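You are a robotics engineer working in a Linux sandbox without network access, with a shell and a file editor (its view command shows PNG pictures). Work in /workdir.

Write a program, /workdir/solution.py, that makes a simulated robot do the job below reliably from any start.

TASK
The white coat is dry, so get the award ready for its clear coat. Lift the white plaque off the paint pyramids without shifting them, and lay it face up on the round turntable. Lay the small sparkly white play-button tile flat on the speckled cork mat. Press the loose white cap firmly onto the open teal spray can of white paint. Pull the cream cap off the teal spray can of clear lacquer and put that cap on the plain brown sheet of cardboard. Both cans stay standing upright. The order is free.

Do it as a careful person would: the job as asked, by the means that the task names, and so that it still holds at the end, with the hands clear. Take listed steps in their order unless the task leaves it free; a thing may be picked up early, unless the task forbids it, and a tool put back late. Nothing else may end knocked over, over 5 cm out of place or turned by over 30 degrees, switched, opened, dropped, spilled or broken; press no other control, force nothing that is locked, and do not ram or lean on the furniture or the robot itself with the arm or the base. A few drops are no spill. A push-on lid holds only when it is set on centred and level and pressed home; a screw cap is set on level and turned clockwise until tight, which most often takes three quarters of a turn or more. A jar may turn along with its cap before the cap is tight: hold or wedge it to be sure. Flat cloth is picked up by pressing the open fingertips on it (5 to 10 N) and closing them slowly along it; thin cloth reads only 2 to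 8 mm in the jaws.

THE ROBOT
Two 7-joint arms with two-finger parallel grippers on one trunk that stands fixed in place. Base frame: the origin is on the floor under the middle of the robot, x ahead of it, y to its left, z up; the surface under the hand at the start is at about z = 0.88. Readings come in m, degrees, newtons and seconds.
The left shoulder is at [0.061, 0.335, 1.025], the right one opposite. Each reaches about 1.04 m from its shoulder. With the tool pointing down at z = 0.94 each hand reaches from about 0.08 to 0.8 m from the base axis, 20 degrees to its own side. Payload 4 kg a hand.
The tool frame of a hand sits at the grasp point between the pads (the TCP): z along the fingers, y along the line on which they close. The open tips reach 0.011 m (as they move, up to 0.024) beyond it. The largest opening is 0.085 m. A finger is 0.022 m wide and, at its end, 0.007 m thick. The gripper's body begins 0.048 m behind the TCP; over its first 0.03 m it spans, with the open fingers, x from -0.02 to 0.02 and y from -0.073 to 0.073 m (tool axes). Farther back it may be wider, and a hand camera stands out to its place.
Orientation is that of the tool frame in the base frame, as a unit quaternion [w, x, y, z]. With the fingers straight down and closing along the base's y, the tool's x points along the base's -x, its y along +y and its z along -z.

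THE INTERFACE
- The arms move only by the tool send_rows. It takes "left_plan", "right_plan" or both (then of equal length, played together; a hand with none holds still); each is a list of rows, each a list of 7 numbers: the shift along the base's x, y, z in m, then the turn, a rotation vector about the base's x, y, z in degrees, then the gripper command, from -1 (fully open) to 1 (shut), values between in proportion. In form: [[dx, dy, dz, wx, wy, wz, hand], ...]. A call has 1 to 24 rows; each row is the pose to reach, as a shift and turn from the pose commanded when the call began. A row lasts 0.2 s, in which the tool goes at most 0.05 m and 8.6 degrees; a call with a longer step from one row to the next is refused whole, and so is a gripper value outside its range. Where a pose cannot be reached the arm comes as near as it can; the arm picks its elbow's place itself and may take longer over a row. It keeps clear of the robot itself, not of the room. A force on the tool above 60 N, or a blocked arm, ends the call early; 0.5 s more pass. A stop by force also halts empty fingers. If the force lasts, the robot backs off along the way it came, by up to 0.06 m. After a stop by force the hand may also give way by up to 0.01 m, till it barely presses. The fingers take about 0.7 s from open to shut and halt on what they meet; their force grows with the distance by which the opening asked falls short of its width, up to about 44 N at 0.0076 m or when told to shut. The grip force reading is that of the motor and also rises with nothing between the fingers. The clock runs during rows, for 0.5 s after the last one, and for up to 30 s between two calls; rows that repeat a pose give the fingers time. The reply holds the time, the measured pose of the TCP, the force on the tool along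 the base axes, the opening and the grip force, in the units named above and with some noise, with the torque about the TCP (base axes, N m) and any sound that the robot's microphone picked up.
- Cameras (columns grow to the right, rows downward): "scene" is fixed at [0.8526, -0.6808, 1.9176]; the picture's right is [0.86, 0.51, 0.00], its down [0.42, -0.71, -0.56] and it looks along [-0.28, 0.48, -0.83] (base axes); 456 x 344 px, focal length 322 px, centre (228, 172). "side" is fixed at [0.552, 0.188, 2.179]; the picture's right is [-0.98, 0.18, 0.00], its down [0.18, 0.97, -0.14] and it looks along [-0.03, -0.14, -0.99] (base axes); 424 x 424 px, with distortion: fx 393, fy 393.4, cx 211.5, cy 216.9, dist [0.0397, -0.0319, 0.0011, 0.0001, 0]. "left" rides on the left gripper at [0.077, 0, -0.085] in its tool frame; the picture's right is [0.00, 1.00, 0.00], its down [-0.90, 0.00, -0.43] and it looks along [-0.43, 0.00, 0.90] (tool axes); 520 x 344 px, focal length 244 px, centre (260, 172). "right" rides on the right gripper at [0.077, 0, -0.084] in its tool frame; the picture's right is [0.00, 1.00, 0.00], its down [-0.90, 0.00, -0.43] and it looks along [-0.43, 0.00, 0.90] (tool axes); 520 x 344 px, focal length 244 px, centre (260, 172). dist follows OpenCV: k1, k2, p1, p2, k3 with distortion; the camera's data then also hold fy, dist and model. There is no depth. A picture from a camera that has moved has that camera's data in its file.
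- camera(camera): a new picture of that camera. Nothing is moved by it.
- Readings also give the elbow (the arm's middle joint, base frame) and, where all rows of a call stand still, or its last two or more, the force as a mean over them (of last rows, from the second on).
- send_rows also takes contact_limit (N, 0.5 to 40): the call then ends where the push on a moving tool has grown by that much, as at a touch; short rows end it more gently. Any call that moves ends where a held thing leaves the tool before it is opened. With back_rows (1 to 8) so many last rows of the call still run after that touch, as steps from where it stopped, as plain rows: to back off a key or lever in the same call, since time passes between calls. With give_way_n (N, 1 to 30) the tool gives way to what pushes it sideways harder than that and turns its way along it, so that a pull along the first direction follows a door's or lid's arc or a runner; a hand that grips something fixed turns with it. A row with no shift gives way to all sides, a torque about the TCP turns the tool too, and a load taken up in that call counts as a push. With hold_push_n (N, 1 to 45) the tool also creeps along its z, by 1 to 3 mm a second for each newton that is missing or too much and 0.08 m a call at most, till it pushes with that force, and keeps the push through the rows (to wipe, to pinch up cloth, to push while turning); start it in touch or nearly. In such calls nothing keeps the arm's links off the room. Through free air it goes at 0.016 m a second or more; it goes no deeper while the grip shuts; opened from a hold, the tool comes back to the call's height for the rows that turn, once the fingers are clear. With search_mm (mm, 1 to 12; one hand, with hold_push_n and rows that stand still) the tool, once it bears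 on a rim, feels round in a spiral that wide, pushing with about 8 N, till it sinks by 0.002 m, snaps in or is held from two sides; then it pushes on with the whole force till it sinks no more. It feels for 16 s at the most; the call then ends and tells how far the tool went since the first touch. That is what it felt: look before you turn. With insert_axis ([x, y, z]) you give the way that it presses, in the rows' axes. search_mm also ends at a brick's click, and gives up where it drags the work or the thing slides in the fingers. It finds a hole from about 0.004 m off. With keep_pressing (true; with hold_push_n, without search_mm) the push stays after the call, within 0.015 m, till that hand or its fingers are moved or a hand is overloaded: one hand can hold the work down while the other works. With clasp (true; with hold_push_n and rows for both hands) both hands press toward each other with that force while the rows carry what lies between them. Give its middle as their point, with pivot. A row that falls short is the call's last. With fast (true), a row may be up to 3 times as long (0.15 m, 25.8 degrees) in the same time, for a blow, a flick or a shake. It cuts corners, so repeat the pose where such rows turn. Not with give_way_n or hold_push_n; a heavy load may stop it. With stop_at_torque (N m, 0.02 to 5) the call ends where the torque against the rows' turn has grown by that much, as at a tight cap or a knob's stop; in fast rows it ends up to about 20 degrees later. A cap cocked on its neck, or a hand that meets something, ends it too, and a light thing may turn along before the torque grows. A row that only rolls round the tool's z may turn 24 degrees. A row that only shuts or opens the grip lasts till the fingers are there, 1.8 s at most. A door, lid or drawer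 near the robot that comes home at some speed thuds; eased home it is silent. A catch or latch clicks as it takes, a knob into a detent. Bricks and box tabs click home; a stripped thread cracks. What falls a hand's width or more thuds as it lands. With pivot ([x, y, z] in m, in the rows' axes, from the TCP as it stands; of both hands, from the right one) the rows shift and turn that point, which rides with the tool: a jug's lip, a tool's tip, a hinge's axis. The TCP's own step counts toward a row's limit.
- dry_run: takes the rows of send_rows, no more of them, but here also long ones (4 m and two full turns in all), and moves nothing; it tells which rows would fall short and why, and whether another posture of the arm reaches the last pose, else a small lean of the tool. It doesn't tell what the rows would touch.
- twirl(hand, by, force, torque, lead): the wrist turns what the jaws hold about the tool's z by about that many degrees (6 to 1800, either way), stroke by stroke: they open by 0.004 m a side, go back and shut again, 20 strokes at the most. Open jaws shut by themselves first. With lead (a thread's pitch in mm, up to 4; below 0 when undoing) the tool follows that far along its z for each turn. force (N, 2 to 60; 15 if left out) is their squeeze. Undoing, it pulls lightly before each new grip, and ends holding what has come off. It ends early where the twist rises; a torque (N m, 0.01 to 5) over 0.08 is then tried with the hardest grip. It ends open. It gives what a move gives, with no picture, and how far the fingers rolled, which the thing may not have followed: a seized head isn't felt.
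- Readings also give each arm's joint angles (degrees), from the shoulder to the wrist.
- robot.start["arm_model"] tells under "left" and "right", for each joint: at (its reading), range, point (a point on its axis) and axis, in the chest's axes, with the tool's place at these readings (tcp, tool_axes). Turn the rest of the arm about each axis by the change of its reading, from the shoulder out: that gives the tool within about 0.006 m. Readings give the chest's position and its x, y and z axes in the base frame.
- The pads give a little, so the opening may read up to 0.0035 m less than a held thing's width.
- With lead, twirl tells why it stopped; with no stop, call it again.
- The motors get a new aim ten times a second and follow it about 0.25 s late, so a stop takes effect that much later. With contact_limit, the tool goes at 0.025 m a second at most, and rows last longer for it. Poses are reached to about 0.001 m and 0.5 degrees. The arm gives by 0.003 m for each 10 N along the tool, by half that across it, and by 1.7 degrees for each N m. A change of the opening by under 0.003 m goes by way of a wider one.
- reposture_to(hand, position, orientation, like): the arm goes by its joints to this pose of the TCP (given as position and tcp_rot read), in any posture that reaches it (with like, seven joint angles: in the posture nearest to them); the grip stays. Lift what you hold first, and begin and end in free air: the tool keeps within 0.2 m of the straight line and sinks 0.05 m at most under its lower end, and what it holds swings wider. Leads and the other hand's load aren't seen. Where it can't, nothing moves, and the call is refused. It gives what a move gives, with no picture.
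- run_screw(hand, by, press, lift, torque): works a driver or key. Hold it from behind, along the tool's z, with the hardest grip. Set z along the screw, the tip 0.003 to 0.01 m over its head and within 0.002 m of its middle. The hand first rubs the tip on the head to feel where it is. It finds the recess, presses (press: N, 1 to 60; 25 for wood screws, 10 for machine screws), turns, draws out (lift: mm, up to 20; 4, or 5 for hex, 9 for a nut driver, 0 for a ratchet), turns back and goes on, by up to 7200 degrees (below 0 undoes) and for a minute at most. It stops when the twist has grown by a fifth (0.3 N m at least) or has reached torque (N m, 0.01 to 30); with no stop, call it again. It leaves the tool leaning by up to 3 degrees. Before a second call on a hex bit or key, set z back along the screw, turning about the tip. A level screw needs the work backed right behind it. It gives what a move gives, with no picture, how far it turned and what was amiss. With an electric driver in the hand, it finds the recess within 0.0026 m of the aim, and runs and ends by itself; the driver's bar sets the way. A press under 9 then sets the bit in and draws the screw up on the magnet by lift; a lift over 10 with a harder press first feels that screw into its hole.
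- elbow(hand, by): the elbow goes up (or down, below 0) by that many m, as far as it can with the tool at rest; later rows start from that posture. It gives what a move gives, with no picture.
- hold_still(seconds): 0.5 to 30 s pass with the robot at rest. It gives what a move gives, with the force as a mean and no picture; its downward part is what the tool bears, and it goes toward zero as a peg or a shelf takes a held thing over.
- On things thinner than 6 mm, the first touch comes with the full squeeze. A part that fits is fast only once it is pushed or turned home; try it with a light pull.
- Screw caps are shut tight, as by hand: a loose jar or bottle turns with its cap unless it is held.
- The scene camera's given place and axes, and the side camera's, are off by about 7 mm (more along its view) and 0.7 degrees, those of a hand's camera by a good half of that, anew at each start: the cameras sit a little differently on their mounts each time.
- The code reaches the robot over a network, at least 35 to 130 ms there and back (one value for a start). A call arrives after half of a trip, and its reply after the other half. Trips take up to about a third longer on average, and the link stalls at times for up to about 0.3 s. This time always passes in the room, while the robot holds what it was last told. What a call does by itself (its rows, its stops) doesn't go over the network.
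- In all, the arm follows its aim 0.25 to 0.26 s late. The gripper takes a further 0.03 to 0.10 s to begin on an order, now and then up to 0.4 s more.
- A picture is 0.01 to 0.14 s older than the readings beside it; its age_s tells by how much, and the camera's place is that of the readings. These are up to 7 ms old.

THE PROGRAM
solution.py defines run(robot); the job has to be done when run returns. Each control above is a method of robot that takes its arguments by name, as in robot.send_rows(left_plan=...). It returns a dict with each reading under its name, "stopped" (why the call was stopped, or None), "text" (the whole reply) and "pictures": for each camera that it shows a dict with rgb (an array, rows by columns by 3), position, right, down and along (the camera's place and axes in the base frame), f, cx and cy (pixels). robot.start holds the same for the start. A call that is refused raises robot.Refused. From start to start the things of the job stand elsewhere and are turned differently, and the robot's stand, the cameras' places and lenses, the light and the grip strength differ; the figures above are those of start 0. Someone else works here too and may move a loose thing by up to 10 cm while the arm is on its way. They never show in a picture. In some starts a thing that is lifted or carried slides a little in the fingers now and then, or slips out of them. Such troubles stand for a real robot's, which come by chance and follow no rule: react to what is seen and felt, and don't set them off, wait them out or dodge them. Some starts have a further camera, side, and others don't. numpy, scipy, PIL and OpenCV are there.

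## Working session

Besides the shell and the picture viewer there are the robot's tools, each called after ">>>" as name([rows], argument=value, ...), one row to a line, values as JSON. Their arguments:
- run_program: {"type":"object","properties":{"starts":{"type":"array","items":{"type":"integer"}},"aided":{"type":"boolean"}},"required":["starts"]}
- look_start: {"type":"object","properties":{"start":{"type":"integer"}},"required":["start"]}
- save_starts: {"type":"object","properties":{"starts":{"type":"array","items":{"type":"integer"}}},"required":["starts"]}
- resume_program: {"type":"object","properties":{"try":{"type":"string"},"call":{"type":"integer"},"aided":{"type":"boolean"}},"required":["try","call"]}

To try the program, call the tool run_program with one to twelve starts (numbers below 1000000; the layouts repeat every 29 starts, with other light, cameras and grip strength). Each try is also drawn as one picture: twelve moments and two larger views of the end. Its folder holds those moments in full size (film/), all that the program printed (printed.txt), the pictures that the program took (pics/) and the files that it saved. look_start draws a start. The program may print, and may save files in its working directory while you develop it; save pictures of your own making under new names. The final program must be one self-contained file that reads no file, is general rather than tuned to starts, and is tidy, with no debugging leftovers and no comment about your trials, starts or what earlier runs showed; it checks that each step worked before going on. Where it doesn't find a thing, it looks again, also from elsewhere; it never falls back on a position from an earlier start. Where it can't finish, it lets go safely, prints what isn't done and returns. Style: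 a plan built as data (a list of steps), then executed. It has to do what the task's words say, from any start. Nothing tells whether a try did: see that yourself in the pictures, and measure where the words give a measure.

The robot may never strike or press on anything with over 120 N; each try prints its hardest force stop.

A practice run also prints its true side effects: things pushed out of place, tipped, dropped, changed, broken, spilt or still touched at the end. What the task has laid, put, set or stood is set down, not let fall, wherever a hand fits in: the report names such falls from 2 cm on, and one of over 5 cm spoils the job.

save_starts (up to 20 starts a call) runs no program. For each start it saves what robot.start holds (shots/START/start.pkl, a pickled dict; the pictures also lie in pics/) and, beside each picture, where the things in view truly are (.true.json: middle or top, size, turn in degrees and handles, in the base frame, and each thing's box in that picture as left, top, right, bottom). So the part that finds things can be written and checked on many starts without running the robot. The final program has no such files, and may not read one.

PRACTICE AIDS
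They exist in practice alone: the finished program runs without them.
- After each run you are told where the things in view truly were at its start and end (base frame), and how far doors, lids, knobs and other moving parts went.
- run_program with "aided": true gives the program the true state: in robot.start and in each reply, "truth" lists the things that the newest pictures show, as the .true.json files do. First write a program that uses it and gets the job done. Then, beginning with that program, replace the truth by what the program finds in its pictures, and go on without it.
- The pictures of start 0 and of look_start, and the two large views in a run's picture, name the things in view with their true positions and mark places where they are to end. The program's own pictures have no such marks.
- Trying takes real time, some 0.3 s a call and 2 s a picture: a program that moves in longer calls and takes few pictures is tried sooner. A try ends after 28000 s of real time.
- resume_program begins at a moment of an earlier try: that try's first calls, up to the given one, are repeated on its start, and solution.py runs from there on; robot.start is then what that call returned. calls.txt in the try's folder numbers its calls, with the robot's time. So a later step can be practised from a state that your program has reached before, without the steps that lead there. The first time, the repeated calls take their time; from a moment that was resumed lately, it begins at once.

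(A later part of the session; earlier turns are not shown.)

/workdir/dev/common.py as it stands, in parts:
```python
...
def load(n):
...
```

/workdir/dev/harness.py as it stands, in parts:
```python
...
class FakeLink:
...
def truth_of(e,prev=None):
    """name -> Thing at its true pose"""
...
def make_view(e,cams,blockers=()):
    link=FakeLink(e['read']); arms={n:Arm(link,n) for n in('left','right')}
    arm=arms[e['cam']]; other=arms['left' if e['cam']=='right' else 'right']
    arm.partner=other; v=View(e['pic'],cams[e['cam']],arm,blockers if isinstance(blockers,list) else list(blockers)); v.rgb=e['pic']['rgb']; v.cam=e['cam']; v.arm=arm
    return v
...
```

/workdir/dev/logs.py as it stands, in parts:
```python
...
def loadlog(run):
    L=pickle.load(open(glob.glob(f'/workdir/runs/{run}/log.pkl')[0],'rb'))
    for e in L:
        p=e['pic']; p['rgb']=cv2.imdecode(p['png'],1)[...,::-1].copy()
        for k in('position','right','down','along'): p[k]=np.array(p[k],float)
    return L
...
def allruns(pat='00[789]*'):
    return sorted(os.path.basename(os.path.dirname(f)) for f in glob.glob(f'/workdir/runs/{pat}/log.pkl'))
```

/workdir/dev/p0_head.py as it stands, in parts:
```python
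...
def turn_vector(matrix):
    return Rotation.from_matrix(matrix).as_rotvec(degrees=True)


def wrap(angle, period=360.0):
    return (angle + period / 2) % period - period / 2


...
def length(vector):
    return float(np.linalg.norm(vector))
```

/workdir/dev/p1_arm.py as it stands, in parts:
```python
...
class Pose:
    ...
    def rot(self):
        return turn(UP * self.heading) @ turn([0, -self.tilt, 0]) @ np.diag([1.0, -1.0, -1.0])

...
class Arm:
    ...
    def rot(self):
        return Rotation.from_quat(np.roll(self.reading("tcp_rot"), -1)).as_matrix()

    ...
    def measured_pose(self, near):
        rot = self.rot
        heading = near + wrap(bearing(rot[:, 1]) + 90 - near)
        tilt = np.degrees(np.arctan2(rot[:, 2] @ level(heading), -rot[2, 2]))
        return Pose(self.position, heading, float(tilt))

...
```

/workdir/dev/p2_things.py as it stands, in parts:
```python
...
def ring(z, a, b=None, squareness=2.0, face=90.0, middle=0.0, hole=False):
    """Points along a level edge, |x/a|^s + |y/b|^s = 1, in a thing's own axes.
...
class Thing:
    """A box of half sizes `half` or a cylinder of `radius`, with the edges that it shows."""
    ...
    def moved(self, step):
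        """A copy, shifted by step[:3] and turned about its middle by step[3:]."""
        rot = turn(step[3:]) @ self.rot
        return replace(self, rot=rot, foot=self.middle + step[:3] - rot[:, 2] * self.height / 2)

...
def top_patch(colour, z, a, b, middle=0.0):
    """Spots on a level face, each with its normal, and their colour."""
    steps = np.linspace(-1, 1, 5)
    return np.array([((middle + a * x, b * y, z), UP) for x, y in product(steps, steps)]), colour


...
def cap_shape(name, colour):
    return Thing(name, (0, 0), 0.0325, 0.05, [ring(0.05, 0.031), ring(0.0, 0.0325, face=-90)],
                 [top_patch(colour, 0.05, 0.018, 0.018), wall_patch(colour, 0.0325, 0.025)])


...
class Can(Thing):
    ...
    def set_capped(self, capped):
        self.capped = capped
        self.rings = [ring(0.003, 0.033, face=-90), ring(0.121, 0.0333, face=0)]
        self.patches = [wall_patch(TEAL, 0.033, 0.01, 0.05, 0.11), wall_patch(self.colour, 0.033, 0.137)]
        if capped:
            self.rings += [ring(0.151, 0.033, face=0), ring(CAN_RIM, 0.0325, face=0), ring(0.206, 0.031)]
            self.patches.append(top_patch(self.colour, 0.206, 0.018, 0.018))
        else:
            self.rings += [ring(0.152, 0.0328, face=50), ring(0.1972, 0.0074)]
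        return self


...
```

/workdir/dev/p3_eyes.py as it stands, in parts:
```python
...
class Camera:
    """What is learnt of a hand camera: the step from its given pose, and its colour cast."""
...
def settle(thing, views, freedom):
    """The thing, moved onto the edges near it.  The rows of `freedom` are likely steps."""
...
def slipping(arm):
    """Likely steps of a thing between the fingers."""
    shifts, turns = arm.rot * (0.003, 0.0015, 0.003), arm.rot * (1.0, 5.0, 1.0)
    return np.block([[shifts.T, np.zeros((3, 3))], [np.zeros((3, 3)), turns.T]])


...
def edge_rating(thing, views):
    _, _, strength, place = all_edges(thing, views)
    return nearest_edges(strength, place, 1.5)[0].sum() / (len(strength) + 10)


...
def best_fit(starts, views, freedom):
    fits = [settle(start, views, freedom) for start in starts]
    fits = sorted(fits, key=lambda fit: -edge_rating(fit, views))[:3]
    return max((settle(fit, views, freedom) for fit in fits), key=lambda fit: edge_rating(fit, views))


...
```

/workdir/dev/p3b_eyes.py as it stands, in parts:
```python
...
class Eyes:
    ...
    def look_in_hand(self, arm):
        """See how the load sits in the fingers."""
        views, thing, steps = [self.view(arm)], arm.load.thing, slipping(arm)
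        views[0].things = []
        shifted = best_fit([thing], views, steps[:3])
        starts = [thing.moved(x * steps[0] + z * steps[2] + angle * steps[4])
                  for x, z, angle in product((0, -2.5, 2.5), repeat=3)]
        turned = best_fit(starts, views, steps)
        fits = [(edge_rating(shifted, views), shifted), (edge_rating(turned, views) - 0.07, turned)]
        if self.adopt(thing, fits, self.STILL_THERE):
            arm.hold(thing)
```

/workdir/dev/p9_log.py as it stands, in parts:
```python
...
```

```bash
    s=f"{t.name} mid {np.round(t.middle,4).tolist()} yaw {t.yaw:.0f} lean {t.lean:.1f}"
    if t.name in _TRUE:
        e=(t.middle-_TRUE[t.name]['centre'])*1000; s+=f" err {e[0]:.1f},{e[1]:.1f},{e[2]:.1f} truetilt {_TRUE[t.name].get('tilt')}"
    return s
_adopt=Eyes.adopt
def _adopt_logged(thing,fits,needed):
    before=thing.middle; ok=_adopt(thing,fits,needed); who=sys._getframe(1).f_code.co_name
    sc=' '.join('%.2f'%s for s in (sorted([s for s,_ in fits],reverse=True)[:3] if who!='look_in_hand' else [s for s,_ in fits]))
    if ok or who!='look' or needed!=max(needed,0.4) or needed==Eyes.SURE: print(f"   = {who} {'OK' if ok else 'FAIL'} [{sc}] need {needed:.2f} moved {length(thing.middle-before)*1000:.1f} {_state(thing)}",file=_TXT)
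    return ok
Eyes.adopt=staticmethod(_adopt_logged)
_print=print
def print(*a,**k):
    _print(*a,**k) if 'file' in k or not str(a[0]).startswith('Done') else None
    if 'file' not in k: _print('>>',*a,file=_TXT)
_JOB=[]; _init=Job.__init__
def _init2(self,robot): _JOB.append(self); _init(self,robot)
Job.__init__=_init2
_run=run
def run(robot):
    _note(robot.start.get('truth'))
    for c,p in robot.start['pictures'].items():
        p=dict(p); p['png']=cv2.imencode('.png',p.pop('rgb')[...,::-1])[1]
        _LOG.append(dict(cam=c,pic=p,truth=robot.start.get('truth'),read={k:v for k,v in robot.start.items() if k not in('pictures','truth','text')},who='start',tag=None))
    try: _run(robot)
    except Exception:
        traceback.print_exc(file=_TXT); _print(traceback.format_exc()[-500:])
    finally:
        _print('cpu',time.process_time(),file=_TXT); _TXT.close(); pickle.dump(_LOG,open('log.pkl','wb'))
E
cat > build.sh <<'E'
cd /workdir/dev; cat p0_head.py p1_arm.py p2_things.py p3_eyes.py p3b_eyes.py p4_job.py $@ > ../solution.py; python3 -m pyflakes ../solution.py 2>/dev/null | head; python3 -c "
import ast;ast.parse(open('/workdir/solution.py').read())"; wc -l ../solution.py
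E
sh build.sh p9_log.py
cat > t5.py <<'E'
exec(open('harness.py').read())
import sys,time
cv2.setNumThreads(1)
rng=np.random.default_rng(1)
for r in allruns()[int(sys.argv[1])::int(sys.argv[2])]:
    L=loadlog(r); cams={h:Camera(*c) for h,c in pickle.load(open(f'cal_{r}.pkl','rb')).items()}
    for i,e in enumerate(L):
        n=e['tag']
        if n is None or 'look_in_hand' not in e['who']: continue
        T=truth_of(e)
        if n not in T: continue
        v=make_view(e,cams,[]); th=T[n]; t0=time.time(); out=[]
        R=v.arm.rot; eyes=Eyes(None,{},{}); eyes.view=lambda arm: v
        for slide in(0,1):
            st=np.r_[R@([rng.normal()*0.001,0,rng.normal()*0.001]),0,0,0]
            if slide: a=rng.uniform(0,6.28); st=np.r_[R@[0.007*np.cos(a),0,0.007*np.sin(a)],R[:,1]*12*rng.choice([-1,1])]
            g=th.moved(st); v.arm.hold(g); eyes.look_in_hand(v.arm)
            d=(g.foot-th.foot)@R*1000; out.append('d %4.1f %4.1f %4.1f lean %4.1f r %.2f'%(*d,g.lean,edge_rating(g,[v])))
        print(n.replace(' ','_'),r[4:],i,'true tilt',th.tilt,'|',' | '.join(out),'t%.1f'%(time.time()-t0),flush=True)
E
export OMP_NUM_THREADS=1 OPENBLAS_NUM_THREADS=1; (python3 t5.py 0 4 > o1.txt 2>&1 & python3 t5.py 1 4 > o2.txt 2>&1; wait); sort o1.txt o2.txt
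```

```text
1689 ../solution.py
cream_cap start0 41 true tilt 0 | d -1.7  0.3  0.9 lean  0.0 r 0.58 | d -7.1 -0.1 -5.9 lean 12.0 r 0.57 t2.7
cream_cap start12 41 true tilt 0 | d -1.0  0.8  0.6 lean  0.0 r 0.55 | d -0.1  0.9  0.9 lean  1.1 r 0.53 t2.1
cream_cap start14 41 true tilt 0 | d -0.3  0.2  0.9 lean  0.0 r 0.47 | d -8.2  0.4 -3.1 lean 12.0 r 0.46 t2.4
cream_cap start14 42 true tilt 0 | d  1.5  0.5 -0.2 lean  0.0 r 0.47 | d  9.0  0.5  2.0 lean 12.0 r 0.45 t3.6
cream_cap start14 43 true tilt 0 | d  0.9  0.0 -0.2 lean  0.0 r 0.47 | d -13.4  0.1 -10.8 lean 24.2 r 0.55 t3.2
cream_cap start15 38 true tilt 0 | d -1.4  0.9  0.0 lean  0.0 r 0.54 | d -9.9  1.0 -3.4 lean 12.0 r 0.50 t2.3
cream_cap start15 39 true tilt 0 | d -1.1  0.8 -0.4 lean  0.0 r 0.54 | d -1.2  0.8 -0.5 lean  0.2 r 0.54 t3.2
cream_cap start41 39 true tilt 0 | d -1.1 -0.7  0.7 lean  0.0 r 0.57 | d -16.2 -1.0 -14.0 lean 29.7 r 0.58 t3.1
cream_cap start41 40 true tilt 0 | d -0.9 -0.2  0.8 lean  0.0 r 0.58 | d -0.5 -0.1  0.8 lean  0.5 r 0.58 t4.2
cream_cap start41 41 true tilt 0 | d  1.9 -0.4 -0.3 lean  0.0 r 0.52 | d -13.2 -0.9 -14.7 lean 29.6 r 0.53 t2.7
lacquer_can start26 38 true tilt 0 | d  0.8  0.0 -1.4 lean  0.0 r 0.59 | d  1.7 -0.7  0.7 lean  0.9 r 0.61 t5.3
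lacquer_can start26 39 true tilt 0 | d  0.5  0.7 -1.0 lean  0.0 r 0.58 | d  1.1  0.2  0.2 lean  0.5 r 0.61 t5.1
lacquer_can start28 38 true tilt 0 | d  1.0 -0.7 -1.5 lean  0.0 r 0.62 | d  2.8 -2.5  2.3 lean  1.7 r 0.61 t5.0
lacquer_can start28 39 true tilt 0 | d  0.6 -0.4 -1.5 lean  0.0 r 0.61 | d  0.7 -0.7 -1.3 lean  0.1 r 0.61 t6.4
lacquer_can start8 38 true tilt 0 | d  0.8  0.2 -0.7 lean  0.0 r 0.61 | d -0.7  1.8 -4.3 lean  1.5 r 0.64 t3.8
lacquer_can start8 39 true tilt 0 | d  0.8  0.5 -1.2 lean  0.0 r 0.63 | d  2.1 -0.2  1.2 lean  1.0 r 0.66 t5.5
plaque start0 15 true tilt 0 | d -0.6  0.2 -0.2 lean  0.0 r 0.61 | d -0.7  0.3 -0.4 lean  0.3 r 0.59 t5.0
plaque start0 16 true tilt 0 | d -0.6  0.5 -0.4 lean  0.0 r 0.62 | d -0.5  0.5 -0.5 lean  0.4 r 0.61 t5.1
plaque start12 15 true tilt 0 | d -0.0  0.1 -0.5 lean  0.0 r 0.61 | d -0.0  0.1 -0.7 lean  0.5 r 0.63 t4.4
plaque start12 16 true tilt 2 | d  0.4  1.2 -1.7 lean  0.0 r 0.63 | d  0.3  1.2 -1.4 lean  1.6 r 0.65 t4.8
plaque start14 15 true tilt 0 | d -0.7 -0.0  0.2 lean  0.0 r 0.59 | d -0.8 -0.0 -0.1 lean  0.5 r 0.60 t4.2
plaque start14 16 true tilt 0 | d -0.6 -0.3 -0.6 lean  0.0 r 0.63 | d -0.7 -0.1 -0.5 lean  0.6 r 0.65 t4.3
plaque start15 15 true tilt 0 | d -0.1 -0.4 -0.9 lean  0.0 r 0.60 | d -0.1 -0.5 -1.1 lean  0.6 r 0.58 t4.7
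plaque start15 16 true tilt 0 | d  0.1  0.2 -0.6 lean  0.0 r 0.63 | d  0.1  0.1 -0.4 lean  0.1 r 0.64 t5.1
plaque start26 15 true tilt 0 | d -1.0 -0.4 -0.7 lean  0.0 r 0.56 | d -1.0 -0.4 -0.9 lean  0.6 r 0.57 t4.0
plaque start26 16 true tilt 0 | d -1.2 -0.0 -0.2 lean  0.0 r 0.60 | d -1.1 -0.2 -0.3 lean  1.0 r 0.62 t4.9
plaque start28 15 true tilt 0 | d -0.6 -0.5  0.5 lean  0.0 r 0.60 | d -0.6 -0.5  0.7 lean  0.3 r 0.60 t4.9
plaque start28 16 true tilt 0 | d -0.5 -0.5 -0.3 lean  0.0 r 0.64 | d -0.3 -0.6 -0.4 lean  1.0 r 0.65 t5.1
plaque start41 15 true tilt 0 | d  0.4  0.1  0.9 lean  0.0 r 0.62 | d  0.4  0.3  0.6 lean  0.2 r 0.64 t4.9
plaque start41 16 true tilt 2 | d  1.0  0.4 -0.9 lean  0.0 r 0.64 | d  1.0  0.3  0.2 lean  1.6 r 0.66 t5.5
plaque start8 15 true tilt 0 | d -0.9  0.1  0.2 lean  0.0 r 0.61 | d -0.9  0.2  0.2 lean  0.5 r 0.62 t3.9
plaque start8 16 true tilt 0 | d -0.9 -0.4 -0.3 lean  0.0 r 0.59 | d -1.0 -0.6  0.3 lean  1.3 r 0.60 t4.7
tile start0 30 true tilt 0 | d  0.9 -1.3 -1.2 lean  0.0 r 0.59 | d -0.0 -0.6  0.7 lean  1.6 r 0.66 t3.2
tile start0 31 true tilt 0 | d  1.4 -1.4 -0.0 lean  0.0 r 0.62 | d  1.0 -1.4  0.8 lean  1.1 r 0.69 t3.4
tile start12 30 true tilt 0 | d  0.5 -0.8 -0.5 lean  0.0 r 0.59 | d -0.1 -0.9  0.4 lean  1.2 r 0.64 t3.4
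tile start12 31 true tilt 0 | d  0.7 -1.5 -0.4 lean  0.0 r 0.62 | d  0.2 -1.4  0.5 lean  1.1 r 0.67 t2.7
tile start14 30 true tilt 0 | d  0.3 -0.6 -1.6 lean  0.0 r 0.63 | d -0.1 -0.5 -0.8 lean  1.0 r 0.68 t3.2
tile start14 31 true tilt 0 | d -2.1  0.0  0.1 lean  0.0 r 0.66 | d -0.8  0.0 -0.3 lean  0.9 r 0.68 t3.4
tile start15 28 true tilt 0 | d  0.7 -0.7  0.4 lean  1.3 r 0.68 | d  0.7 -0.7  0.4 lean  1.3 r 0.68 t3.2
tile start26 31 true tilt 0 | d -1.4 -0.2  0.8 lean  0.0 r 0.62 | d -0.4 -0.2  0.7 lean  1.0 r 0.64 t3.3
tile start28 30 true tilt 0 | d  0.8  0.2  0.5 lean  0.0 r 0.70 | d  2.1  0.2  0.6 lean  1.4 r 0.72 t3.7
tile start28 31 true tilt 0 | d  2.7 -0.5  0.2 lean  1.5 r 0.68 | d  2.7 -0.5  0.2 lean  1.5 r 0.68 t3.8
tile start8 30 true tilt 0 | d -0.3 -1.4 -0.5 lean  0.0 r 0.61 | d -0.4 -1.3  0.1 lean  0.9 r 0.63 t3.6
tile start8 31 true tilt 0 | d -0.0 -1.7 -0.6 lean  0.0 r 0.63 | d -0.2 -1.8 -0.1 lean  0.8 r 0.67 t3.8
white_cap start0 22 true tilt 1 | d  1.1 -1.5  0.3 lean  0.0 r 0.58 | d -0.5 -1.4  0.2 lean  1.9 r 0.59 t3.3
white_cap start0 23 true tilt 1 | d -1.2 -1.3  1.3 lean  0.0 r 0.54 | d -8.2 -1.2 -1.9 lean 12.0 r 0.50 t2.5
white_cap start0 25 true tilt 0 | d -1.0 -1.5  1.6 lean  0.0 r 0.57 | d -0.8 -1.6  0.4 lean  2.3 r 0.57 t3.0
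white_cap start12 22 true tilt 0 | d -1.0 -0.8  0.1 lean  0.0 r 0.57 | d  7.3 -0.8  3.5 lean 12.0 r 0.53 t2.5
white_cap start12 23 true tilt 0 | d -1.3 -0.3  0.1 lean  0.0 r 0.53 | d -5.6 -0.3 -5.2 lean  9.5 r 0.54 t2.5
white_cap start12 25 true tilt 0 | d -2.4 -0.7 -0.2 lean  0.0 r 0.53 | d  6.2 -0.9  2.9 lean 12.0 r 0.53 t2.3
white_cap start14 22 true tilt 0 | d -2.4 -0.6 -1.0 lean  0.0 r 0.52 | d -1.5 -0.9 -0.9 lean  1.3 r 0.56 t2.9
white_cap start14 23 true tilt 0 | d -1.5 -1.2 -0.1 lean  1.4 r 0.63 | d -1.5 -1.2 -0.1 lean  1.4 r 0.63 t3.4
white_cap start14 25 true tilt 0 | d -2.1 -1.4 -0.6 lean  0.0 r 0.55 | d -1.3 -1.5 -0.4 lean  1.4 r 0.61 t3.1
white_cap start15 22 true tilt 0 | d  0.6 -1.2 -0.3 lean  0.0 r 0.61 | d  0.8 -1.2 -0.2 lean  1.0 r 0.64 t3.8
white_cap start26 22 true tilt 0 | d -2.4 -1.7 -0.5 lean  0.0 r 0.48 | d -6.0 -1.4 -1.0 lean  4.1 r 0.49 t4.0
white_cap start26 23 true tilt 0 | d -2.8 -1.0  0.4 lean  0.0 r 0.49 | d -0.3 -0.9  0.4 lean  2.5 r 0.52 t2.8
white_cap start26 25 true tilt 0 | d -2.6 -1.5  0.3 lean  0.0 r 0.49 | d -4.6 -1.3  0.2 lean  2.1 r 0.51 t2.7
white_cap start28 22 true tilt 0 | d  0.8 -0.8  0.5 lean  0.0 r 0.55 | d  1.2 -0.8  0.6 lean  1.0 r 0.62 t3.9
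white_cap start28 23 true tilt 0 | d -0.1 -0.7  0.4 lean  0.0 r 0.55 | d  0.6 -0.7  0.4 lean  1.0 r 0.61 t3.0
white_cap start28 25 true tilt 0 | d  0.2 -0.1  0.3 lean  0.0 r 0.55 | d  1.0 -0.4  0.2 lean  0.9 r 0.60 t3.2
white_cap start41 22 true tilt 0 | d  0.5  1.2  0.2 lean  0.0 r 0.51 | d  9.2  1.2  3.3 lean 12.0 r 0.51 t2.9
white_cap start41 23 true tilt 0 | d  0.5  1.3  0.8 lean  0.0 r 0.51 | d -4.4  1.0 -6.5 lean 12.0 r 0.52 t3.7
white_cap start41 25 true tilt 0 | d -1.8  1.5  1.4 lean  0.0 r 0.54 | d  7.1  1.6  4.2 lean 12.0 r 0.54 t3.4
white_cap start8 22 true tilt 0 | d -1.6 -1.4 -0.6 lean  0.0 r 0.53 | d -0.9 -1.6 -0.7 lean  1.1 r 0.57 t4.2
white_cap start8 23 true tilt 0 | d -0.9 -1.2 -0.3 lean  1.2 r 0.60 | d -0.9 -1.2 -0.3 lean  1.2 r 0.60 t3.7
white_cap start8 25 true tilt 0 | d  0.0 -1.6 -0.8 lean  1.2 r 0.63 | d  0.0 -1.6 -0.8 lean  1.2 r 0.63 t3.7
```

```bash
cd /workdir/dev; cat > t7.py <<'E'
exec(open('harness.py').read())
import sys
for r in allruns(sys.argv[1]):
    L=loadlog(r); last={}
    for i,e in enumerate(L):
        n=e['tag']
        if n is None or e['cam'] not in('left','right'): continue
        if not('look_in_hand' in e['who'] or 'close_on' in e['who']): 
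            if 'approach' in e['who']: last.pop(n,None)
            continue
        T=truth_of(e)
        if n not in T: continue
        arm=Arm(FakeLink(e['read']),e['cam']); th=T[n]; p=(th.middle-arm.position)@arm.rot*1000; ps=arm.measured_pose(0); yaw=wrap(th.yaw-ps.heading)
        if n in last and 'close_on' not in e['who'] and (length(p-last[n][0])>2.2 or abs(wrap(yaw-last[n][1]))>2.5 or th.tilt>1.5): print(r,i,n,'slide xyz',(p-last[n][0]).round(1),'dyaw %.0f'%wrap(yaw-last[n][1]),'tilt',th.tilt,'tool tilt %.0f'%ps.tilt,'op',arm.opening)
        last[n]=p,yaw
E
python3 t7.py '00[78]*'
```

```text
007_start0 22 white cap slide xyz [ 1.4 -1.1  0.5] dyaw 7 tilt 1 tool tilt 24 op 0.0641
007_start12 16 plaque slide xyz [-2.7 -0.7  6.9] dyaw -0 tilt 2 tool tilt 24 op 0.032
008_start17 23 white cap slide xyz [-0.5  0.   1.1] dyaw 4 tilt 0 tool tilt 8 op 0.0639
008_start17 40 cream cap slide xyz [-0.1  0.5 -1.1] dyaw -5 tilt 1 tool tilt 30 op 0.0652
008_start3 23 white cap slide xyz [-3.   0.3  0.6] dyaw 9 tilt 1 tool tilt 8 op 0.0639
008_start41 16 plaque slide xyz [-3.   0.5  8.6] dyaw -0 tilt 2 tool tilt 24 op 0.032
008_start41 41 cream cap slide xyz [-1.9  0.8 -0.9] dyaw -4 tilt 0 tool tilt 30 op 0.0638
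008_start8 39 lacquer can slide xyz [-8.  -0.5  9.1] dyaw -12 tilt 0 tool tilt 78 op 0.0657
```

```bash
cd /workdir/dev; export OMP_NUM_THREADS=1 OPENBLAS_NUM_THREADS=1; cat > t6.py <<'E'
exec(open('harness.py').read())
cv2.setNumThreads(1)
S=[]
for r in allruns():
    L=loadlog(r); cams={h:Camera(*c) for h,c in pickle.load(open(f'cal_{r}.pkl','rb')).items()}
    for i,e in enumerate(L):
        n=e['tag']
        if n!='white cap' or not('look_in_hand' in e['who'] or 'close_on' in e['who']): continue
        T=truth_of(e)
        if n in T and T[n].tilt<1: S.append((make_view(e,cams,[]),T[n]))
for rt,zt,rb,rw in [(0.031,0.05,0.0325,0.0325),(0.0305,0.05,0.0325,0.0325),(0.030,0.05,0.0325,0.0325),(0.0295,0.05,0.0325,0.0325),(0.0305,0.051,0.0325,0.0325),(0.030,0.051,0.0325,0.0325),(0.0305,0.049,0.0325,0.0325),(0.0305,0.05,0.033,0.033),(0.030,0.05,0.033,0.033),(0.0305,0.05,0.032,0.032),(0.030,0.05,0.032,0.032),(0.031,0.0515,0.0325,0.0325),(0.0315,0.052,0.0325,0.0325)]:
    out=[]
    for v,t in S:
        th=Thing('white cap',(0,0),rw,0.05,[ring(zt,rt),ring(0,rb,face=-90)],t.patches,t.foot,t.rot)
        F=slipping(v.arm)
        g=settle(settle(th,[v],F[:3]),[v],F[:3]); g2=settle(g,[v],F)
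        R=v.arm.rot; 
        out.append([*((g.foot-t.foot)@R*1000),(g.foot-t.foot)[2]*1000,edge_rating(g,[v])*100,turn_vector(g2.rot@g.rot.T)@R[:,1],edge_rating(g2,[v])*100])
    o=np.array(out); print(rt,zt,rb,rw,'mean',np.mean(o,0).round(1),'sd',o.std(0).round(2))
E
python3 t6.py
```

```text
0.031 0.05 0.0325 0.0325 mean [-0.8 -0.7  0.  -0.2 55.3  0.7 58.9] sd [1.19 0.89 0.56 0.62 4.19 0.83 4.88]
0.0305 0.05 0.0325 0.0325 mean [-0.2 -0.7 -0.9  0.8 58.5  0.2 59.2] sd [1.15 0.9  0.54 0.49 5.01 0.55 5.17]
0.03 0.05 0.0325 0.0325 mean [ 0.6 -0.7 -1.8  1.9 56.9 -0.3 58.1] sd [1.2  0.88 0.6  0.62 4.77 0.42 4.96]
0.0295 0.05 0.0325 0.0325 mean [ 1.1 -0.7 -2.6  2.8 51.9 -0.9 56.2] sd [1.34 0.88 0.78 0.95 4.68 0.78 4.39]
0.0305 0.051 0.0325 0.0325 mean [-0.4 -0.7  0.1 -0.2 58.8  0.1 59.2] sd [1.21 0.9  0.53 0.51 5.05 0.52 5.18]
0.03 0.051 0.0325 0.0325 mean [ 0.3 -0.7 -0.8  0.8 56.7 -0.4 58.3] sd [1.14 0.87 0.65 0.64 4.73 0.53 4.99]
0.0305 0.049 0.0325 0.0325 mean [ 0.2 -0.7 -1.8  1.8 58.   0.3 59. ] sd [1.24 0.91 0.52 0.47 4.84 0.6  5.04]
0.0305 0.05 0.033 0.033 mean [-0.5 -0.7 -0.6  0.5 57.4 -0.3 58.1] sd [1.18 0.91 0.55 0.5  4.53 0.56 4.72]
0.03 0.05 0.033 0.033 mean [ 0.1 -0.7 -1.5  1.5 52.6 -0.8 56.2] sd [1.29 0.88 0.72 0.8  4.49 0.71 4.35]
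0.0305 0.05 0.032 0.032 mean [ 0.3 -0.7 -1.1  1.1 55.9  0.6 58.9] sd [1.13 0.88 0.58 0.57 4.3  0.7  4.99]
0.03 0.05 0.032 0.032 mean [ 1.  -0.7 -2.   2.2 58.5  0.2 59.2] sd [1.17 0.88 0.57 0.56 5.16 0.28 5.34]
0.031 0.0515 0.0325 0.0325 mean [-1.3 -0.7  1.5 -1.8 56.1  0.6 58.8] sd [1.22 0.89 0.53 0.6  4.13 0.64 4.78]
0.0315 0.052 0.0325 0.0325 mean [-1.6 -0.7  2.5 -3.  53.4  1.1 57.6] sd [1.55 0.85 0.64 0.98 3.59 0.89 3.91]
```

```bash
cd /workdir/dev; cat > ed.py <<'E'
def sub(f,a,b,n=1):
    s=open('/workdir/dev/'+f).read(); assert a in s,(f,a); assert n==0 or s.count(a)==1,(f,a,s.count(a)); open('/workdir/dev/'+f,'w').write(s.replace(a,b))
def between(f,a,b,new):
    s=open('/workdir/dev/'+f).read(); i=s.index(a); j=s.index(b,i+1) if b else len(s); open('/workdir/dev/'+f,'w').write(s[:i]+new+s[j:])
E
python3 - <<'E'
from ed import *
sub('p2_things.py','''0.0325, 0.05, [ring(0.05, 0.031), ring(0.0, 0.0325, face=-90)],
                 [top_patch(colour, 0.05,''','''0.0325, 0.0508, [ring(0.0508, 0.0305), ring(0.0, 0.0325, face=-90)],
                 [top_patch(colour, 0.0508,''')
sub('p2_things.py','ring(0.206, 0.031)]','ring(0.2065, 0.0305)]')
between('p3b_eyes.py','        shifted = best_fit([thing]','        fits = [(edge','''        starts = [thing.moved(x * steps[0] + z * steps[2]) for x, z in product((0, -2.5, 2.5), repeat=2)]
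        shifted = best_fit(starts, views, steps[:3])
        turned = best_fit([thing, shifted], views, steps)
''')
E
sh build.sh p9_log.py
```

```text
1688 ../solution.py
```

>>> run_program(starts=[0,3,8,9,15,17,26,41], aided=true)

```text
start 0: the program ran to its end; ended at 304 s after 197 calls; force stops 0; side effects: none; picture: runs/009_start0/film.png
truly, at the start (base frame, m): painted plaque middle [0.589, -0.023, 0.936], turned -90.0 degrees; turntable top [0.46, -0.25, 0.909], turned -90.0 degrees; opal play button middle [0.39, 0.07, 0.883], turned -90.0 degrees; cork mat top [0.437, 0.451, 0.885], turned 84.0 degrees; white paint spray can middle [0.705, 0.265, 0.97], turned -105.0 degrees; lacquer spray can middle [0.848, -0.271, 0.97], turned 62.0 degrees; cardboard scrap middle [0.433, -0.489, 0.881], turned 158.0 degrees; turntable plate middle [0.46, -0.25, 0.902], turned to 0.0 degrees (shut 0.0, open 360.0); paint pyramid middle [0.543, -0.085, 0.903], turned -79.0 degrees; spray can cap middle [0.44, 0.2, 0.905], turned -90.0 degrees; paint pyramid middle [0.526, 0.02, 0.903], turned -91.0 degrees; paint pyramid middle [0.667, -0.084, 0.903], turned -82.0 degrees; white paint nozzle middle [0.705, 0.265, 1.072], slid to -0.0 (shut 0.0, open 0.003); used tape loop middle [0.621, -0.284, 0.888], turned -95.0 degrees; paint pyramid middle [0.648, 0.03, 0.903], turned -52.0 degrees
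truly, at the end (base frame, m): painted plaque middle [0.46, -0.25, 0.918], turned -90.0 degrees; turntable top [0.46, -0.25, 0.909], turned -90.0 degrees; opal play button middle [0.437, 0.452, 0.888], turned -73.0 degrees; cork mat top [0.437, 0.451, 0.885], turned 84.0 degrees; white paint spray can middle [0.705, 0.265, 0.97], turned -105.0 degrees; lacquer spray can middle [0.849, -0.27, 0.97], turned 63.0 degrees; cardboard scrap middle [0.433, -0.489, 0.881], turned 158.0 degrees; spray can cap middle [0.432, -0.488, 0.906], turned 21.0 degrees; cork mat middle [0.437, 0.451, 0.882], turned 85.0 degrees; mixing cup middle [0.625, 0.565, 0.908], turned -90.0 degrees
truly, parts that move: turntable plate turns from 0 (shut) to 360 (open) degrees: 0 at the start, -0.1 to 0 on the way, -0.1 at the end; white paint nozzle slides from 0 (shut) to 3 (open) mm: -0 at the start, -0 to -0 on the way, -0 at the end; glue gun trigger slides from 0 (shut) to 10 (open) mm: -0 at the start, -0 to -0 on the way, -0 at the end
Trouble: the tile has slipped from the fingers.

start 3: the program ran to its end; ended at 256 s after 170 calls; force stops 0; side effects: none; picture: runs/009_start3/film.png
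truly, at the start (base frame, m): painted plaque middle [0.539, -0.023, 0.936], turned -90.0 degrees; turntable top [0.41, -0.25, 0.909], turned -90.0 degrees; opal play button middle [0.524, 0.139, 0.883], turned 6.0 degrees; cork mat top [0.407, 0.429, 0.885], turned -86.0 degrees; white paint spray can middle [0.624, 0.298, 0.97], turned 25.0 degrees; lacquer spray can middle [0.762, -0.325, 0.97], turned 71.0 degrees; cardboard scrap middle [0.511, -0.533, 0.881], turned 15.0 degrees; white paint nozzle middle [0.624, 0.298, 1.072], slid to -0.0 (shut 0.0, open 0.003); spray can cap middle [0.39, 0.2, 0.905], turned -90.0 degrees; paint pyramid middle [0.493, -0.085, 0.903], turned -79.0 degrees; cork mat middle [0.407, 0.429, 0.882], turned -84.0 degrees; paint pyramid middle [0.476, 0.02, 0.903], turned -91.0 degrees; turntable plate middle [0.41, -0.25, 0.902], turned to 0.0 degrees (shut 0.0, open 360.0); paint pyramid middle [0.617, -0.084, 0.903], turned -82.0 degrees; paint pyramid middle [0.598, 0.03, 0.903], turned -52.0 degrees; used tape loop middle [0.571, -0.284, 0.888], turned -95.0 degrees
truly, at the end (base frame, m): painted plaque middle [0.41, -0.25, 0.918], turned -90.0 degrees; turntable top [0.41, -0.25, 0.909], turned -90.0 degrees; opal play button middle [0.405, 0.429, 0.888], turned 6.0 degrees; cork mat top [0.407, 0.429, 0.885], turned -86.0 degrees; white paint spray can middle [0.623, 0.298, 0.97], turned 27.0 degrees; lacquer spray can middle [0.762, -0.325, 0.97], turned 71.0 degrees; cardboard scrap middle [0.511, -0.533, 0.881], turned 15.0 degrees; spray can cap middle [0.512, -0.532, 0.906], turned 71.0 degrees; cork mat middle [0.407, 0.429, 0.882], turned -84.0 degrees; mixing cup middle [0.575, 0.565, 0.908], turned -90.0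 degrees
truly, parts that move: white paint nozzle slides from 0 (shut) to 3 (open) mm: -0 at the start, -0 to -0 on the way, -0 at the end; turntable plate turns from 0 (shut) to 360 (open) degrees: 0 at the start, -0.1 to 0 on the way, -0.1 at the end; glue gun switch slides from 0 (shut) to 8 (open) mm: 0 at the start, 0 to 0 on the way, 0 at the end; glue gun trigger slides from 0 (shut) to 10 (open) mm: -0 at the start, -0 to -0 on the way, -0 at the end

start 8: the program ran to its end; ended at 428 s after 279 calls; force stops 0; side effects: none; picture: runs/009_start8/film.png
truly, at the start (base frame, m): painted plaque middle [0.589, -0.073, 0.936], turned -90.0 degrees; turntable top [0.46, -0.3, 0.909], turned -90.0 degrees; opal play button middle [0.349, 0.082, 0.883], turned 78.0 degrees; cork mat top [0.442, 0.577, 0.885], turned 77.0 degrees; white paint spray can middle [0.57, 0.199, 0.97], turned -74.0 degrees; lacquer spray can middle [0.784, -0.495, 0.97], turned 54.0 degrees; cardboard scrap middle [0.506, -0.534, 0.881], turned 98.0 degrees; white paint nozzle middle [0.57, 0.199, 1.072], slid to -0.0 (shut 0.0, open 0.003); spray can cap middle [0.44, 0.15, 0.905], turned -90.0 degrees; turntable plate middle [0.46, -0.3, 0.902], turned to 0.0 degrees (shut 0.0, open 360.0); paint pyramid middle [0.543, -0.135, 0.903], turned -79.0 degrees; paint pyramid middle [0.526, -0.03, 0.903], turned -91.0 degrees; paint pyramid middle [0.648, -0.02, 0.903], turned -52.0 degrees; paint pyramid middle [0.667, -0.134, 0.903], turned -82.0 degrees
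truly, at the end (base frame, m): painted plaque middle [0.46, -0.301, 0.918], turned -90.0 degrees; turntable top [0.46, -0.3, 0.909], turned -90.0 degrees; opal play button middle [0.441, 0.578, 0.888], turned 122.0 degrees; cork mat top [0.442, 0.577, 0.885], turned 77.0 degrees; white paint spray can middle [0.57, 0.199, 0.97], turned -73.0 degrees; lacquer spray can middle [0.785, -0.495, 0.97], turned 53.0 degrees; cardboard scrap middle [0.506, -0.534, 0.881], turned 98.0 degrees; cork mat middle [0.442, 0.577, 0.882], turned 79.0 degrees; spray can cap middle [0.504, -0.53, 0.906], turned 51.0 degrees
truly, parts that move: white paint nozzle slides from 0 (shut) to 3 (open) mm: -0 at the start, -0 to -0 on the way, -0 at the end; turntable plate turns from 0 (shut) to 360 (open) degrees: 0 at the start, -0.1 to 0.3 on the way, 0.3 at the end; lacquer nozzle slides from 0 (shut) to 3 (open) mm: -0 at the start, -0 to -0 on the way, -0 at the end
Trouble: the white cap has slipped from the fingers.
Trouble: the tile has slipped from the fingers.

start 9: the program ran to its end; ended at 328 s after 223 calls; force stops 0; side effects: none; picture: runs/009_start9/film.png
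truly, at the start (base frame, m): painted plaque middle [0.439, -0.023, 0.936], turned -90.0 degrees; turntable top [0.31, -0.25, 0.909], turned -90.0 degrees; opal play button middle [0.264, 0.076, 0.883], turned -19.0 degrees; cork mat top [0.297, 0.496, 0.885], turned 165.0 degrees; white paint spray can middle [0.541, 0.322, 0.97], turned -37.0 degrees; lacquer spray can middle [0.668, -0.545, 0.97], turned -171.0 degrees; cardboard scrap middle [0.339, -0.596, 0.881], turned 175.0 degrees; white paint nozzle middle [0.541, 0.322, 1.072], slid to -0.0 (shut 0.0, open 0.003); spray can cap middle [0.29, 0.2, 0.905], turned -90.0 degrees; paint pyramid middle [0.393, -0.085, 0.903], turned -79.0 degrees; turntable plate middle [0.31, -0.25, 0.902], turned to 0.0 degrees (shut 0.0, open 360.0); paint pyramid middle [0.376, 0.02, 0.903], turned -91.0 degrees; paint pyramid middle [0.498, 0.03, 0.903], turned -52.0 degrees; paint pyramid middle [0.517, -0.084, 0.903], turned -82.0 degrees; used tape loop middle [0.471, -0.284, 0.888], turned -95.0 degrees; cork mat middle [0.297, 0.496, 0.882], turned 166.0 degrees
truly, at the end (base frame, m): painted plaque middle [0.31, -0.249, 0.918], turned -90.0 degrees; turntable top [0.31, -0.25, 0.909], turned -90.0 degrees; opal play button middle [0.295, 0.496, 0.888], turned -19.0 degrees; cork mat top [0.297, 0.496, 0.885], turned 165.0 degrees; white paint spray can middle [0.541, 0.322, 0.97], turned -37.0 degrees; lacquer spray can middle [0.67, -0.544, 0.97], turned -171.0 degrees; cardboard scrap middle [0.339, -0.596, 0.881], turned 175.0 degrees; spray can cap middle [0.338, -0.596, 0.906], turned 159.0 degrees; cork mat middle [0.297, 0.496, 0.882], turned 166.0 degrees; mixing cup middle [0.475, 0.565, 0.908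], turned -90.0 degrees; resin mould middle [0.49, 0.725, 0.888], turned -90.0 degrees; spray can cap middle [0.541, 0.322, 1.061], turned -91.0 degrees; lacquer nozzle middle [0.67, -0.544, 1.072], slid to -0.0 (shut 0.0, open 0.003); lid middle [0.65, 0.735, 1.008], turned -80.0 degrees; hot glue gun middle [0.625, 0.615, 0.949], turned 180.0 degrees
truly, parts that move: white paint nozzle slides from 0 (shut) to 3 (open) mm: -0 at the start, -0 to -0 on the way, -0 at the end; turntable plate turns from 0 (shut) to 360 (open) degrees: 0 at the start, 0 to 0 on the way, 0 at the end; glue gun switch slides from 0 (shut) to 8 (open) mm: 0 at the start, 0 to 0 on the way, 0 at the end; glue gun trigger slides from 0 (shut) to 10 (open) mm: -0 at the start, -0 to -0 on the way, -0 at the end; lacquer nozzle slides from 0 (shut) to 3 (open) mm: -0 at the start, -0 to -0 on the way, -0 at the end

start 15: the program ran to its end; ended at 617 s after 409 calls; force stops 0; side effects: none; picture: runs/009_start15/film.png
truly, at the start (base frame, m): painted plaque middle [0.539, -0.073, 0.936], turned -90.0 degrees; turntable top [0.41, -0.3, 0.909], turned -90.0 degrees; opal play button middle [0.328, 0.053, 0.883], turned 79.0 degrees; cork mat top [0.381, 0.367, 0.885], turned -97.0 degrees; white paint spray can middle [0.539, 0.125, 0.97], turned 90.0 degrees; lacquer spray can middle [0.753, -0.317, 0.97], turned -90.0 degrees; cardboard scrap middle [0.43, -0.737, 0.881], turned -45.0 degrees; white paint nozzle middle [0.539, 0.125, 1.072], slid to -0.0 (shut 0.0, open 0.003); turntable plate middle [0.41, -0.3, 0.902], turned to 0.0 degrees (shut 0.0, open 360.0); spray can cap middle [0.39, 0.15, 0.905], turned -90.0 degrees; paint pyramid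 middle [0.493, -0.135, 0.903], turned -79.0 degrees; paint pyramid middle [0.476, -0.03, 0.903], turned -91.0 degrees; used tape loop middle [0.571, -0.333, 0.888], turned -95.0 degrees; paint pyramid middle [0.617, -0.134, 0.903], turned -82.0 degrees; spray can cap middle [0.753, -0.317, 1.061], turned -90.0 degrees; paint pyramid middle [0.598, -0.02, 0.903], turned -52.0 degrees
truly, at the end (base frame, m): painted plaque middle [0.411, -0.301, 0.918], turned -90.0 degrees; turntable top [0.41, -0.3, 0.909], turned -90.0 degrees; opal play button middle [0.382, 0.367, 0.888], turned 96.0 degrees; cork mat top [0.381, 0.367, 0.885], turned -97.0 degrees; white paint spray can middle [0.539, 0.125, 0.97], turned 90.0 degrees; lacquer spray can middle [0.753, -0.317, 0.97], turned -89.0 degrees; cardboard scrap middle [0.408, -0.765, 0.881], turned -46.0 degrees; spray can cap middle [0.409, -0.767, 0.906], turned -105.0 degrees; cork mat middle [0.381, 0.367, 0.882], turned -96.0 degrees; mixing cup middle [0.575, 0.515, 0.908], turned -90.0 degrees; resin mould middle [0.59, 0.675, 0.888], turned -90.0 degrees; turntable plate middle [0.41, -0.3, 0.902], turned to 0.1 degrees (shut 0.0, open 360.0)
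truly, parts that move: white paint nozzle slides from 0 (shut) to 3 (open) mm: -0 at the start, -0 to -0 on the way, -0 at the end; turntable plate turns from 0 (shut) to 360 (open) degrees: 0 at the start, 0 to 0.2 on the way, 0.1 at the end; glue gun switch slides from 0 (shut) to 8 (open) mm: 0 at the start, 0 to 0 on the way, 0 at the end; lacquer nozzle slides from 0 (shut) to 3 (open) mm: -0 at the start, -0 to -0 on the way, -0 at the end
Trouble: the cream cap has slipped from the fingers.
Trouble: the cream cap is not to be found.
Trouble: the cream cap is not to be found.
Trouble: the cream cap is not to be found.
Trouble: the cream cap is not to be found.
Trouble: the cream cap is not to be found.
NOT DONE: put the cream cap on the cardboard

start 17: the program ran to its end; ended at 305 s after 197 calls; force stops 0; side effects: none; picture: runs/009_start17/film.png
truly, at the start (base frame, m): painted plaque middle [0.439, 0.077, 0.936], turned -90.0 degrees; turntable top [0.31, -0.15, 0.909], turned -90.0 degrees; opal play button middle [0.261, 0.181, 0.883], turned 0.0 degrees; cork mat top [0.287, 0.541, 0.885], turned 92.0 degrees; white paint spray can middle [0.534, 0.272, 0.97], turned 50.0 degrees; lacquer spray can middle [0.466, -0.506, 0.97], turned -130.0 degrees; cardboard scrap middle [0.297, -0.548, 0.881], turned -8.0 degrees; white paint nozzle middle [0.534, 0.272, 1.072], slid to -0.0 (shut 0.0, open 0.003); turntable plate middle [0.31, -0.15, 0.902], turned to 0.0 degrees (shut 0.0, open 360.0); paint pyramid middle [0.393, 0.015, 0.903], turned -79.0 degrees; paint pyramid middle [0.376, 0.12, 0.903], turned -91.0 degrees; spray can cap middle [0.29, 0.3, 0.905], turned -90.0 degrees; paint pyramid middle [0.498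, 0.13, 0.903], turned -52.0 degrees; used tape loop middle [0.471, -0.183, 0.888], turned -95.0 degrees; paint pyramid middle [0.517, 0.016, 0.903], turned -82.0 degrees; cork mat middle [0.287, 0.541, 0.882], turned 94.0 degrees
truly, at the end (base frame, m): painted plaque middle [0.31, -0.15, 0.918], turned -90.0 degrees; turntable top [0.31, -0.15, 0.909], turned -90.0 degrees; opal play button middle [0.286, 0.541, 0.888], turned 0.0 degrees; cork mat top [0.287, 0.541, 0.885], turned 92.0 degrees; white paint spray can middle [0.534, 0.27, 0.97], turned 54.0 degrees; lacquer spray can middle [0.467, -0.506, 0.97], turned -129.0 degrees; cardboard scrap middle [0.296, -0.547, 0.881], turned -8.0 degrees; lacquer nozzle middle [0.467, -0.506, 1.072], slid to -0.0 (shut 0.0, open 0.003); spray can cap middle [0.298, -0.547, 0.906], turned 140.0 degrees; cork mat middle [0.287, 0.541, 0.882], turned 94.0 degrees; mixing cup middle [0.475, 0.665, 0.908], turned -90.0 degrees; spray can cap middle [0.235, -0.95, 1.061], turned -75.0 degrees; spray can cap middle [0.534, 0.27, 1.061], turned -99.0 degrees; grey primer spray can middle [0.235, -0.95, 0.97], turned -75.0 degrees; resin mould middle [0.49, 0.825, 0.888], turned -90.0 degrees; hot glue gun middle [0.624, 0.715, 0.949], turned -180.0 degrees
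truly, parts that move: white paint nozzle slides from 0 (shut) to 3 (open) mm: -0 at the start, -0 to -0 on the way, -0 at the end; turntable plate turns from 0 (shut) to 360 (open) degrees: 0 at the start, 0 to 0 on the way, 0 at the end; glue gun switch slides from 0 (shut) to 8 (open) mm: 0 at the start, 0 to 0 on the way, 0 at the end; glue gun trigger slides from 0 (shut) to 10 (open) mm: -0 at the start, -0 to -0 on the way, -0 at the end; lacquer nozzle slides from 0 (shut) to 3 (open) mm: -0 at the start, -0 to -0 on the way, -0 at the end
Trouble: the cream cap has slipped from the fingers.

start 26: the program ran to its end; ended at 697 s after 559 calls; force stops 0; side effects: none; picture: runs/009_start26/film.png
truly, at the start (base frame, m): painted plaque middle [0.589, -0.023, 0.936], turned -90.0 degrees; turntable top [0.46, -0.25, 0.909], turned -90.0 degrees; opal play button middle [0.426, 0.1, 0.883], turned 60.0 degrees; cork mat top [0.483, 0.364, 0.885], turned 175.0 degrees; white paint spray can middle [0.72, 0.208, 0.97], turned -171.0 degrees; lacquer spray can middle [0.651, -0.625, 0.97], turned -36.0 degrees; cardboard scrap middle [0.463, -0.677, 0.881], turned -5.0 degrees; turntable plate middle [0.46, -0.25, 0.902], turned to 0.0 degrees (shut 0.0, open 360.0); spray can cap middle [0.44, 0.2, 0.905], turned -90.0 degrees; paint pyramid middle [0.526, 0.02, 0.903], turned -91.0 degrees; paint pyramid middle [0.543, -0.085, 0.903], turned -79.0 degrees; used tape loop middle [0.621, -0.283, 0.888], turned -95.0 degrees; white paint nozzle middle [0.72, 0.208, 1.072], slid to -0.0 (shut 0.0, open 0.003); cork mat middle [0.483, 0.364, 0.882], turned 177.0 degrees; paint pyramid middle [0.667, -0.084, 0.903], turned -82.0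 degrees; paint pyramid middle [0.648, 0.03, 0.903], turned -52.0 degrees
truly, at the end (base frame, m): painted plaque middle [0.458, -0.251, 0.918], turned -90.0 degrees; turntable top [0.46, -0.25, 0.909], turned -90.0 degrees; opal play button middle [0.484, 0.364, 0.888], turned 94.0 degrees; cork mat top [0.483, 0.364, 0.885], turned 175.0 degrees; white paint spray can middle [0.72, 0.208, 0.97], turned -171.0 degrees; lacquer spray can middle [0.575, -0.504, 0.97], turned -36.0 degrees; cardboard scrap middle [0.463, -0.677, 0.881], turned -5.0 degrees; lacquer nozzle middle [0.575, -0.504, 1.072], slid to -0.0 (shut 0.0, open 0.003); spray can cap middle [0.463, -0.675, 0.906], turned -28.0 degrees; cork mat middle [0.483, 0.364, 0.882], turned 177.0 degrees; mixing cup middle [0.625, 0.565, 0.908], turned -90.0 degrees
truly, parts that move: turntable plate turns from 0 (shut) to 360 (open) degrees: 0 at the start, 0 to 0.1 on the way, 0.1 at the end; white paint nozzle slides from 0 (shut) to 3 (open) mm: -0 at the start, -0 to -0 on the way, -0 at the end; glue gun switch slides from 0 (shut) to 8 (open) mm: 0 at the start, 0 to 0 on the way, 0 at the end; glue gun trigger slides from 0 (shut) to 10 (open) mm: -0 at the start, -0 to -0 on the way, -0 at the end; lacquer nozzle slides from 0 (shut) to 3 (open) mm: -0 at the start, -0 to -0 on the way, -0 at the end
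Trouble: the lacquer can is never quite where it was seen.
Trouble: the lacquer can is never quite where it was seen.
Trouble: the lacquer can is never quite where it was seen.
Trouble: the lacquer can is never quite where it was seen.
Trouble: the lacquer can is never quite where it was seen.
Trouble: the lacquer can is never quite where it was seen.
NOT DONE: leave the can of lacquer standing in its place

start 41: the program ran to its end; ended at 253 s after 167 calls; force stops 0; side effects: none; picture: runs/009_start41/film.png
truly, at the start (base frame, m): painted plaque middle [0.589, 0.027, 0.936], turned -90.0 degrees; turntable top [0.46, -0.2, 0.909], turned -90.0 degrees; opal play button middle [0.355, 0.193, 0.883], turned 100.0 degrees; cork mat top [0.44, 0.514, 0.885], turned -107.0 degrees; white paint spray can middle [0.779, 0.141, 0.97], turned -95.0 degrees; lacquer spray can middle [0.687, -0.154, 0.97], turned 66.0 degrees; cardboard scrap middle [0.446, -0.557, 0.881], turned -129.0 degrees; turntable plate middle [0.46, -0.2, 0.902], turned to 0.0 degrees (shut 0.0, open 360.0); spray can cap middle [0.44, 0.25, 0.905], turned -90.0 degrees; paint pyramid middle [0.543, -0.035, 0.903], turned -79.0 degrees; spray can cap middle [0.687, -0.154, 1.061], turned 66.0 degrees; paint pyramid middle [0.526, 0.07, 0.903], turned -91.0 degrees; used tape loop middle [0.621, -0.234, 0.888], turned -95.0 degrees; paint pyramid middle [0.667, -0.034, 0.903], turned -82.0 degrees; paint pyramid middle [0.648, 0.08, 0.903], turned -52.0 degrees
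truly, at the end (base frame, m): painted plaque middle [0.46, -0.201, 0.918], turned -90.0 degrees; turntable top [0.46, -0.2, 0.909], turned -90.0 degrees; opal play button middle [0.439, 0.515, 0.888], turned 115.0 degrees; cork mat top [0.44, 0.514, 0.885], turned -107.0 degrees; white paint spray can middle [0.78, 0.142, 0.97], turned -95.0 degrees; lacquer spray can middle [0.687, -0.154, 0.97], turned 65.0 degrees; cardboard scrap middle [0.446, -0.557, 0.881], turned -129.0 degrees; spray can cap middle [0.445, -0.557, 0.906], turned 61.0 degrees; cork mat middle [0.44, 0.514, 0.882], turned -105.0 degrees; mixing cup middle [0.625, 0.615, 0.908], turned -90.0 degrees
truly, parts that move: turntable plate turns from 0 (shut) to 360 (open) degrees: 0 at the start, -0.1 to 0 on the way, -0.1 at the end; white paint nozzle slides from 0 (shut) to 3 (open) mm: -0 at the start, -0 to -0 on the way, -0 at the end; glue gun trigger slides from 0 (shut) to 10 (open) mm: -0 at the start, -0 to -0 on the way, -0 at the end
```

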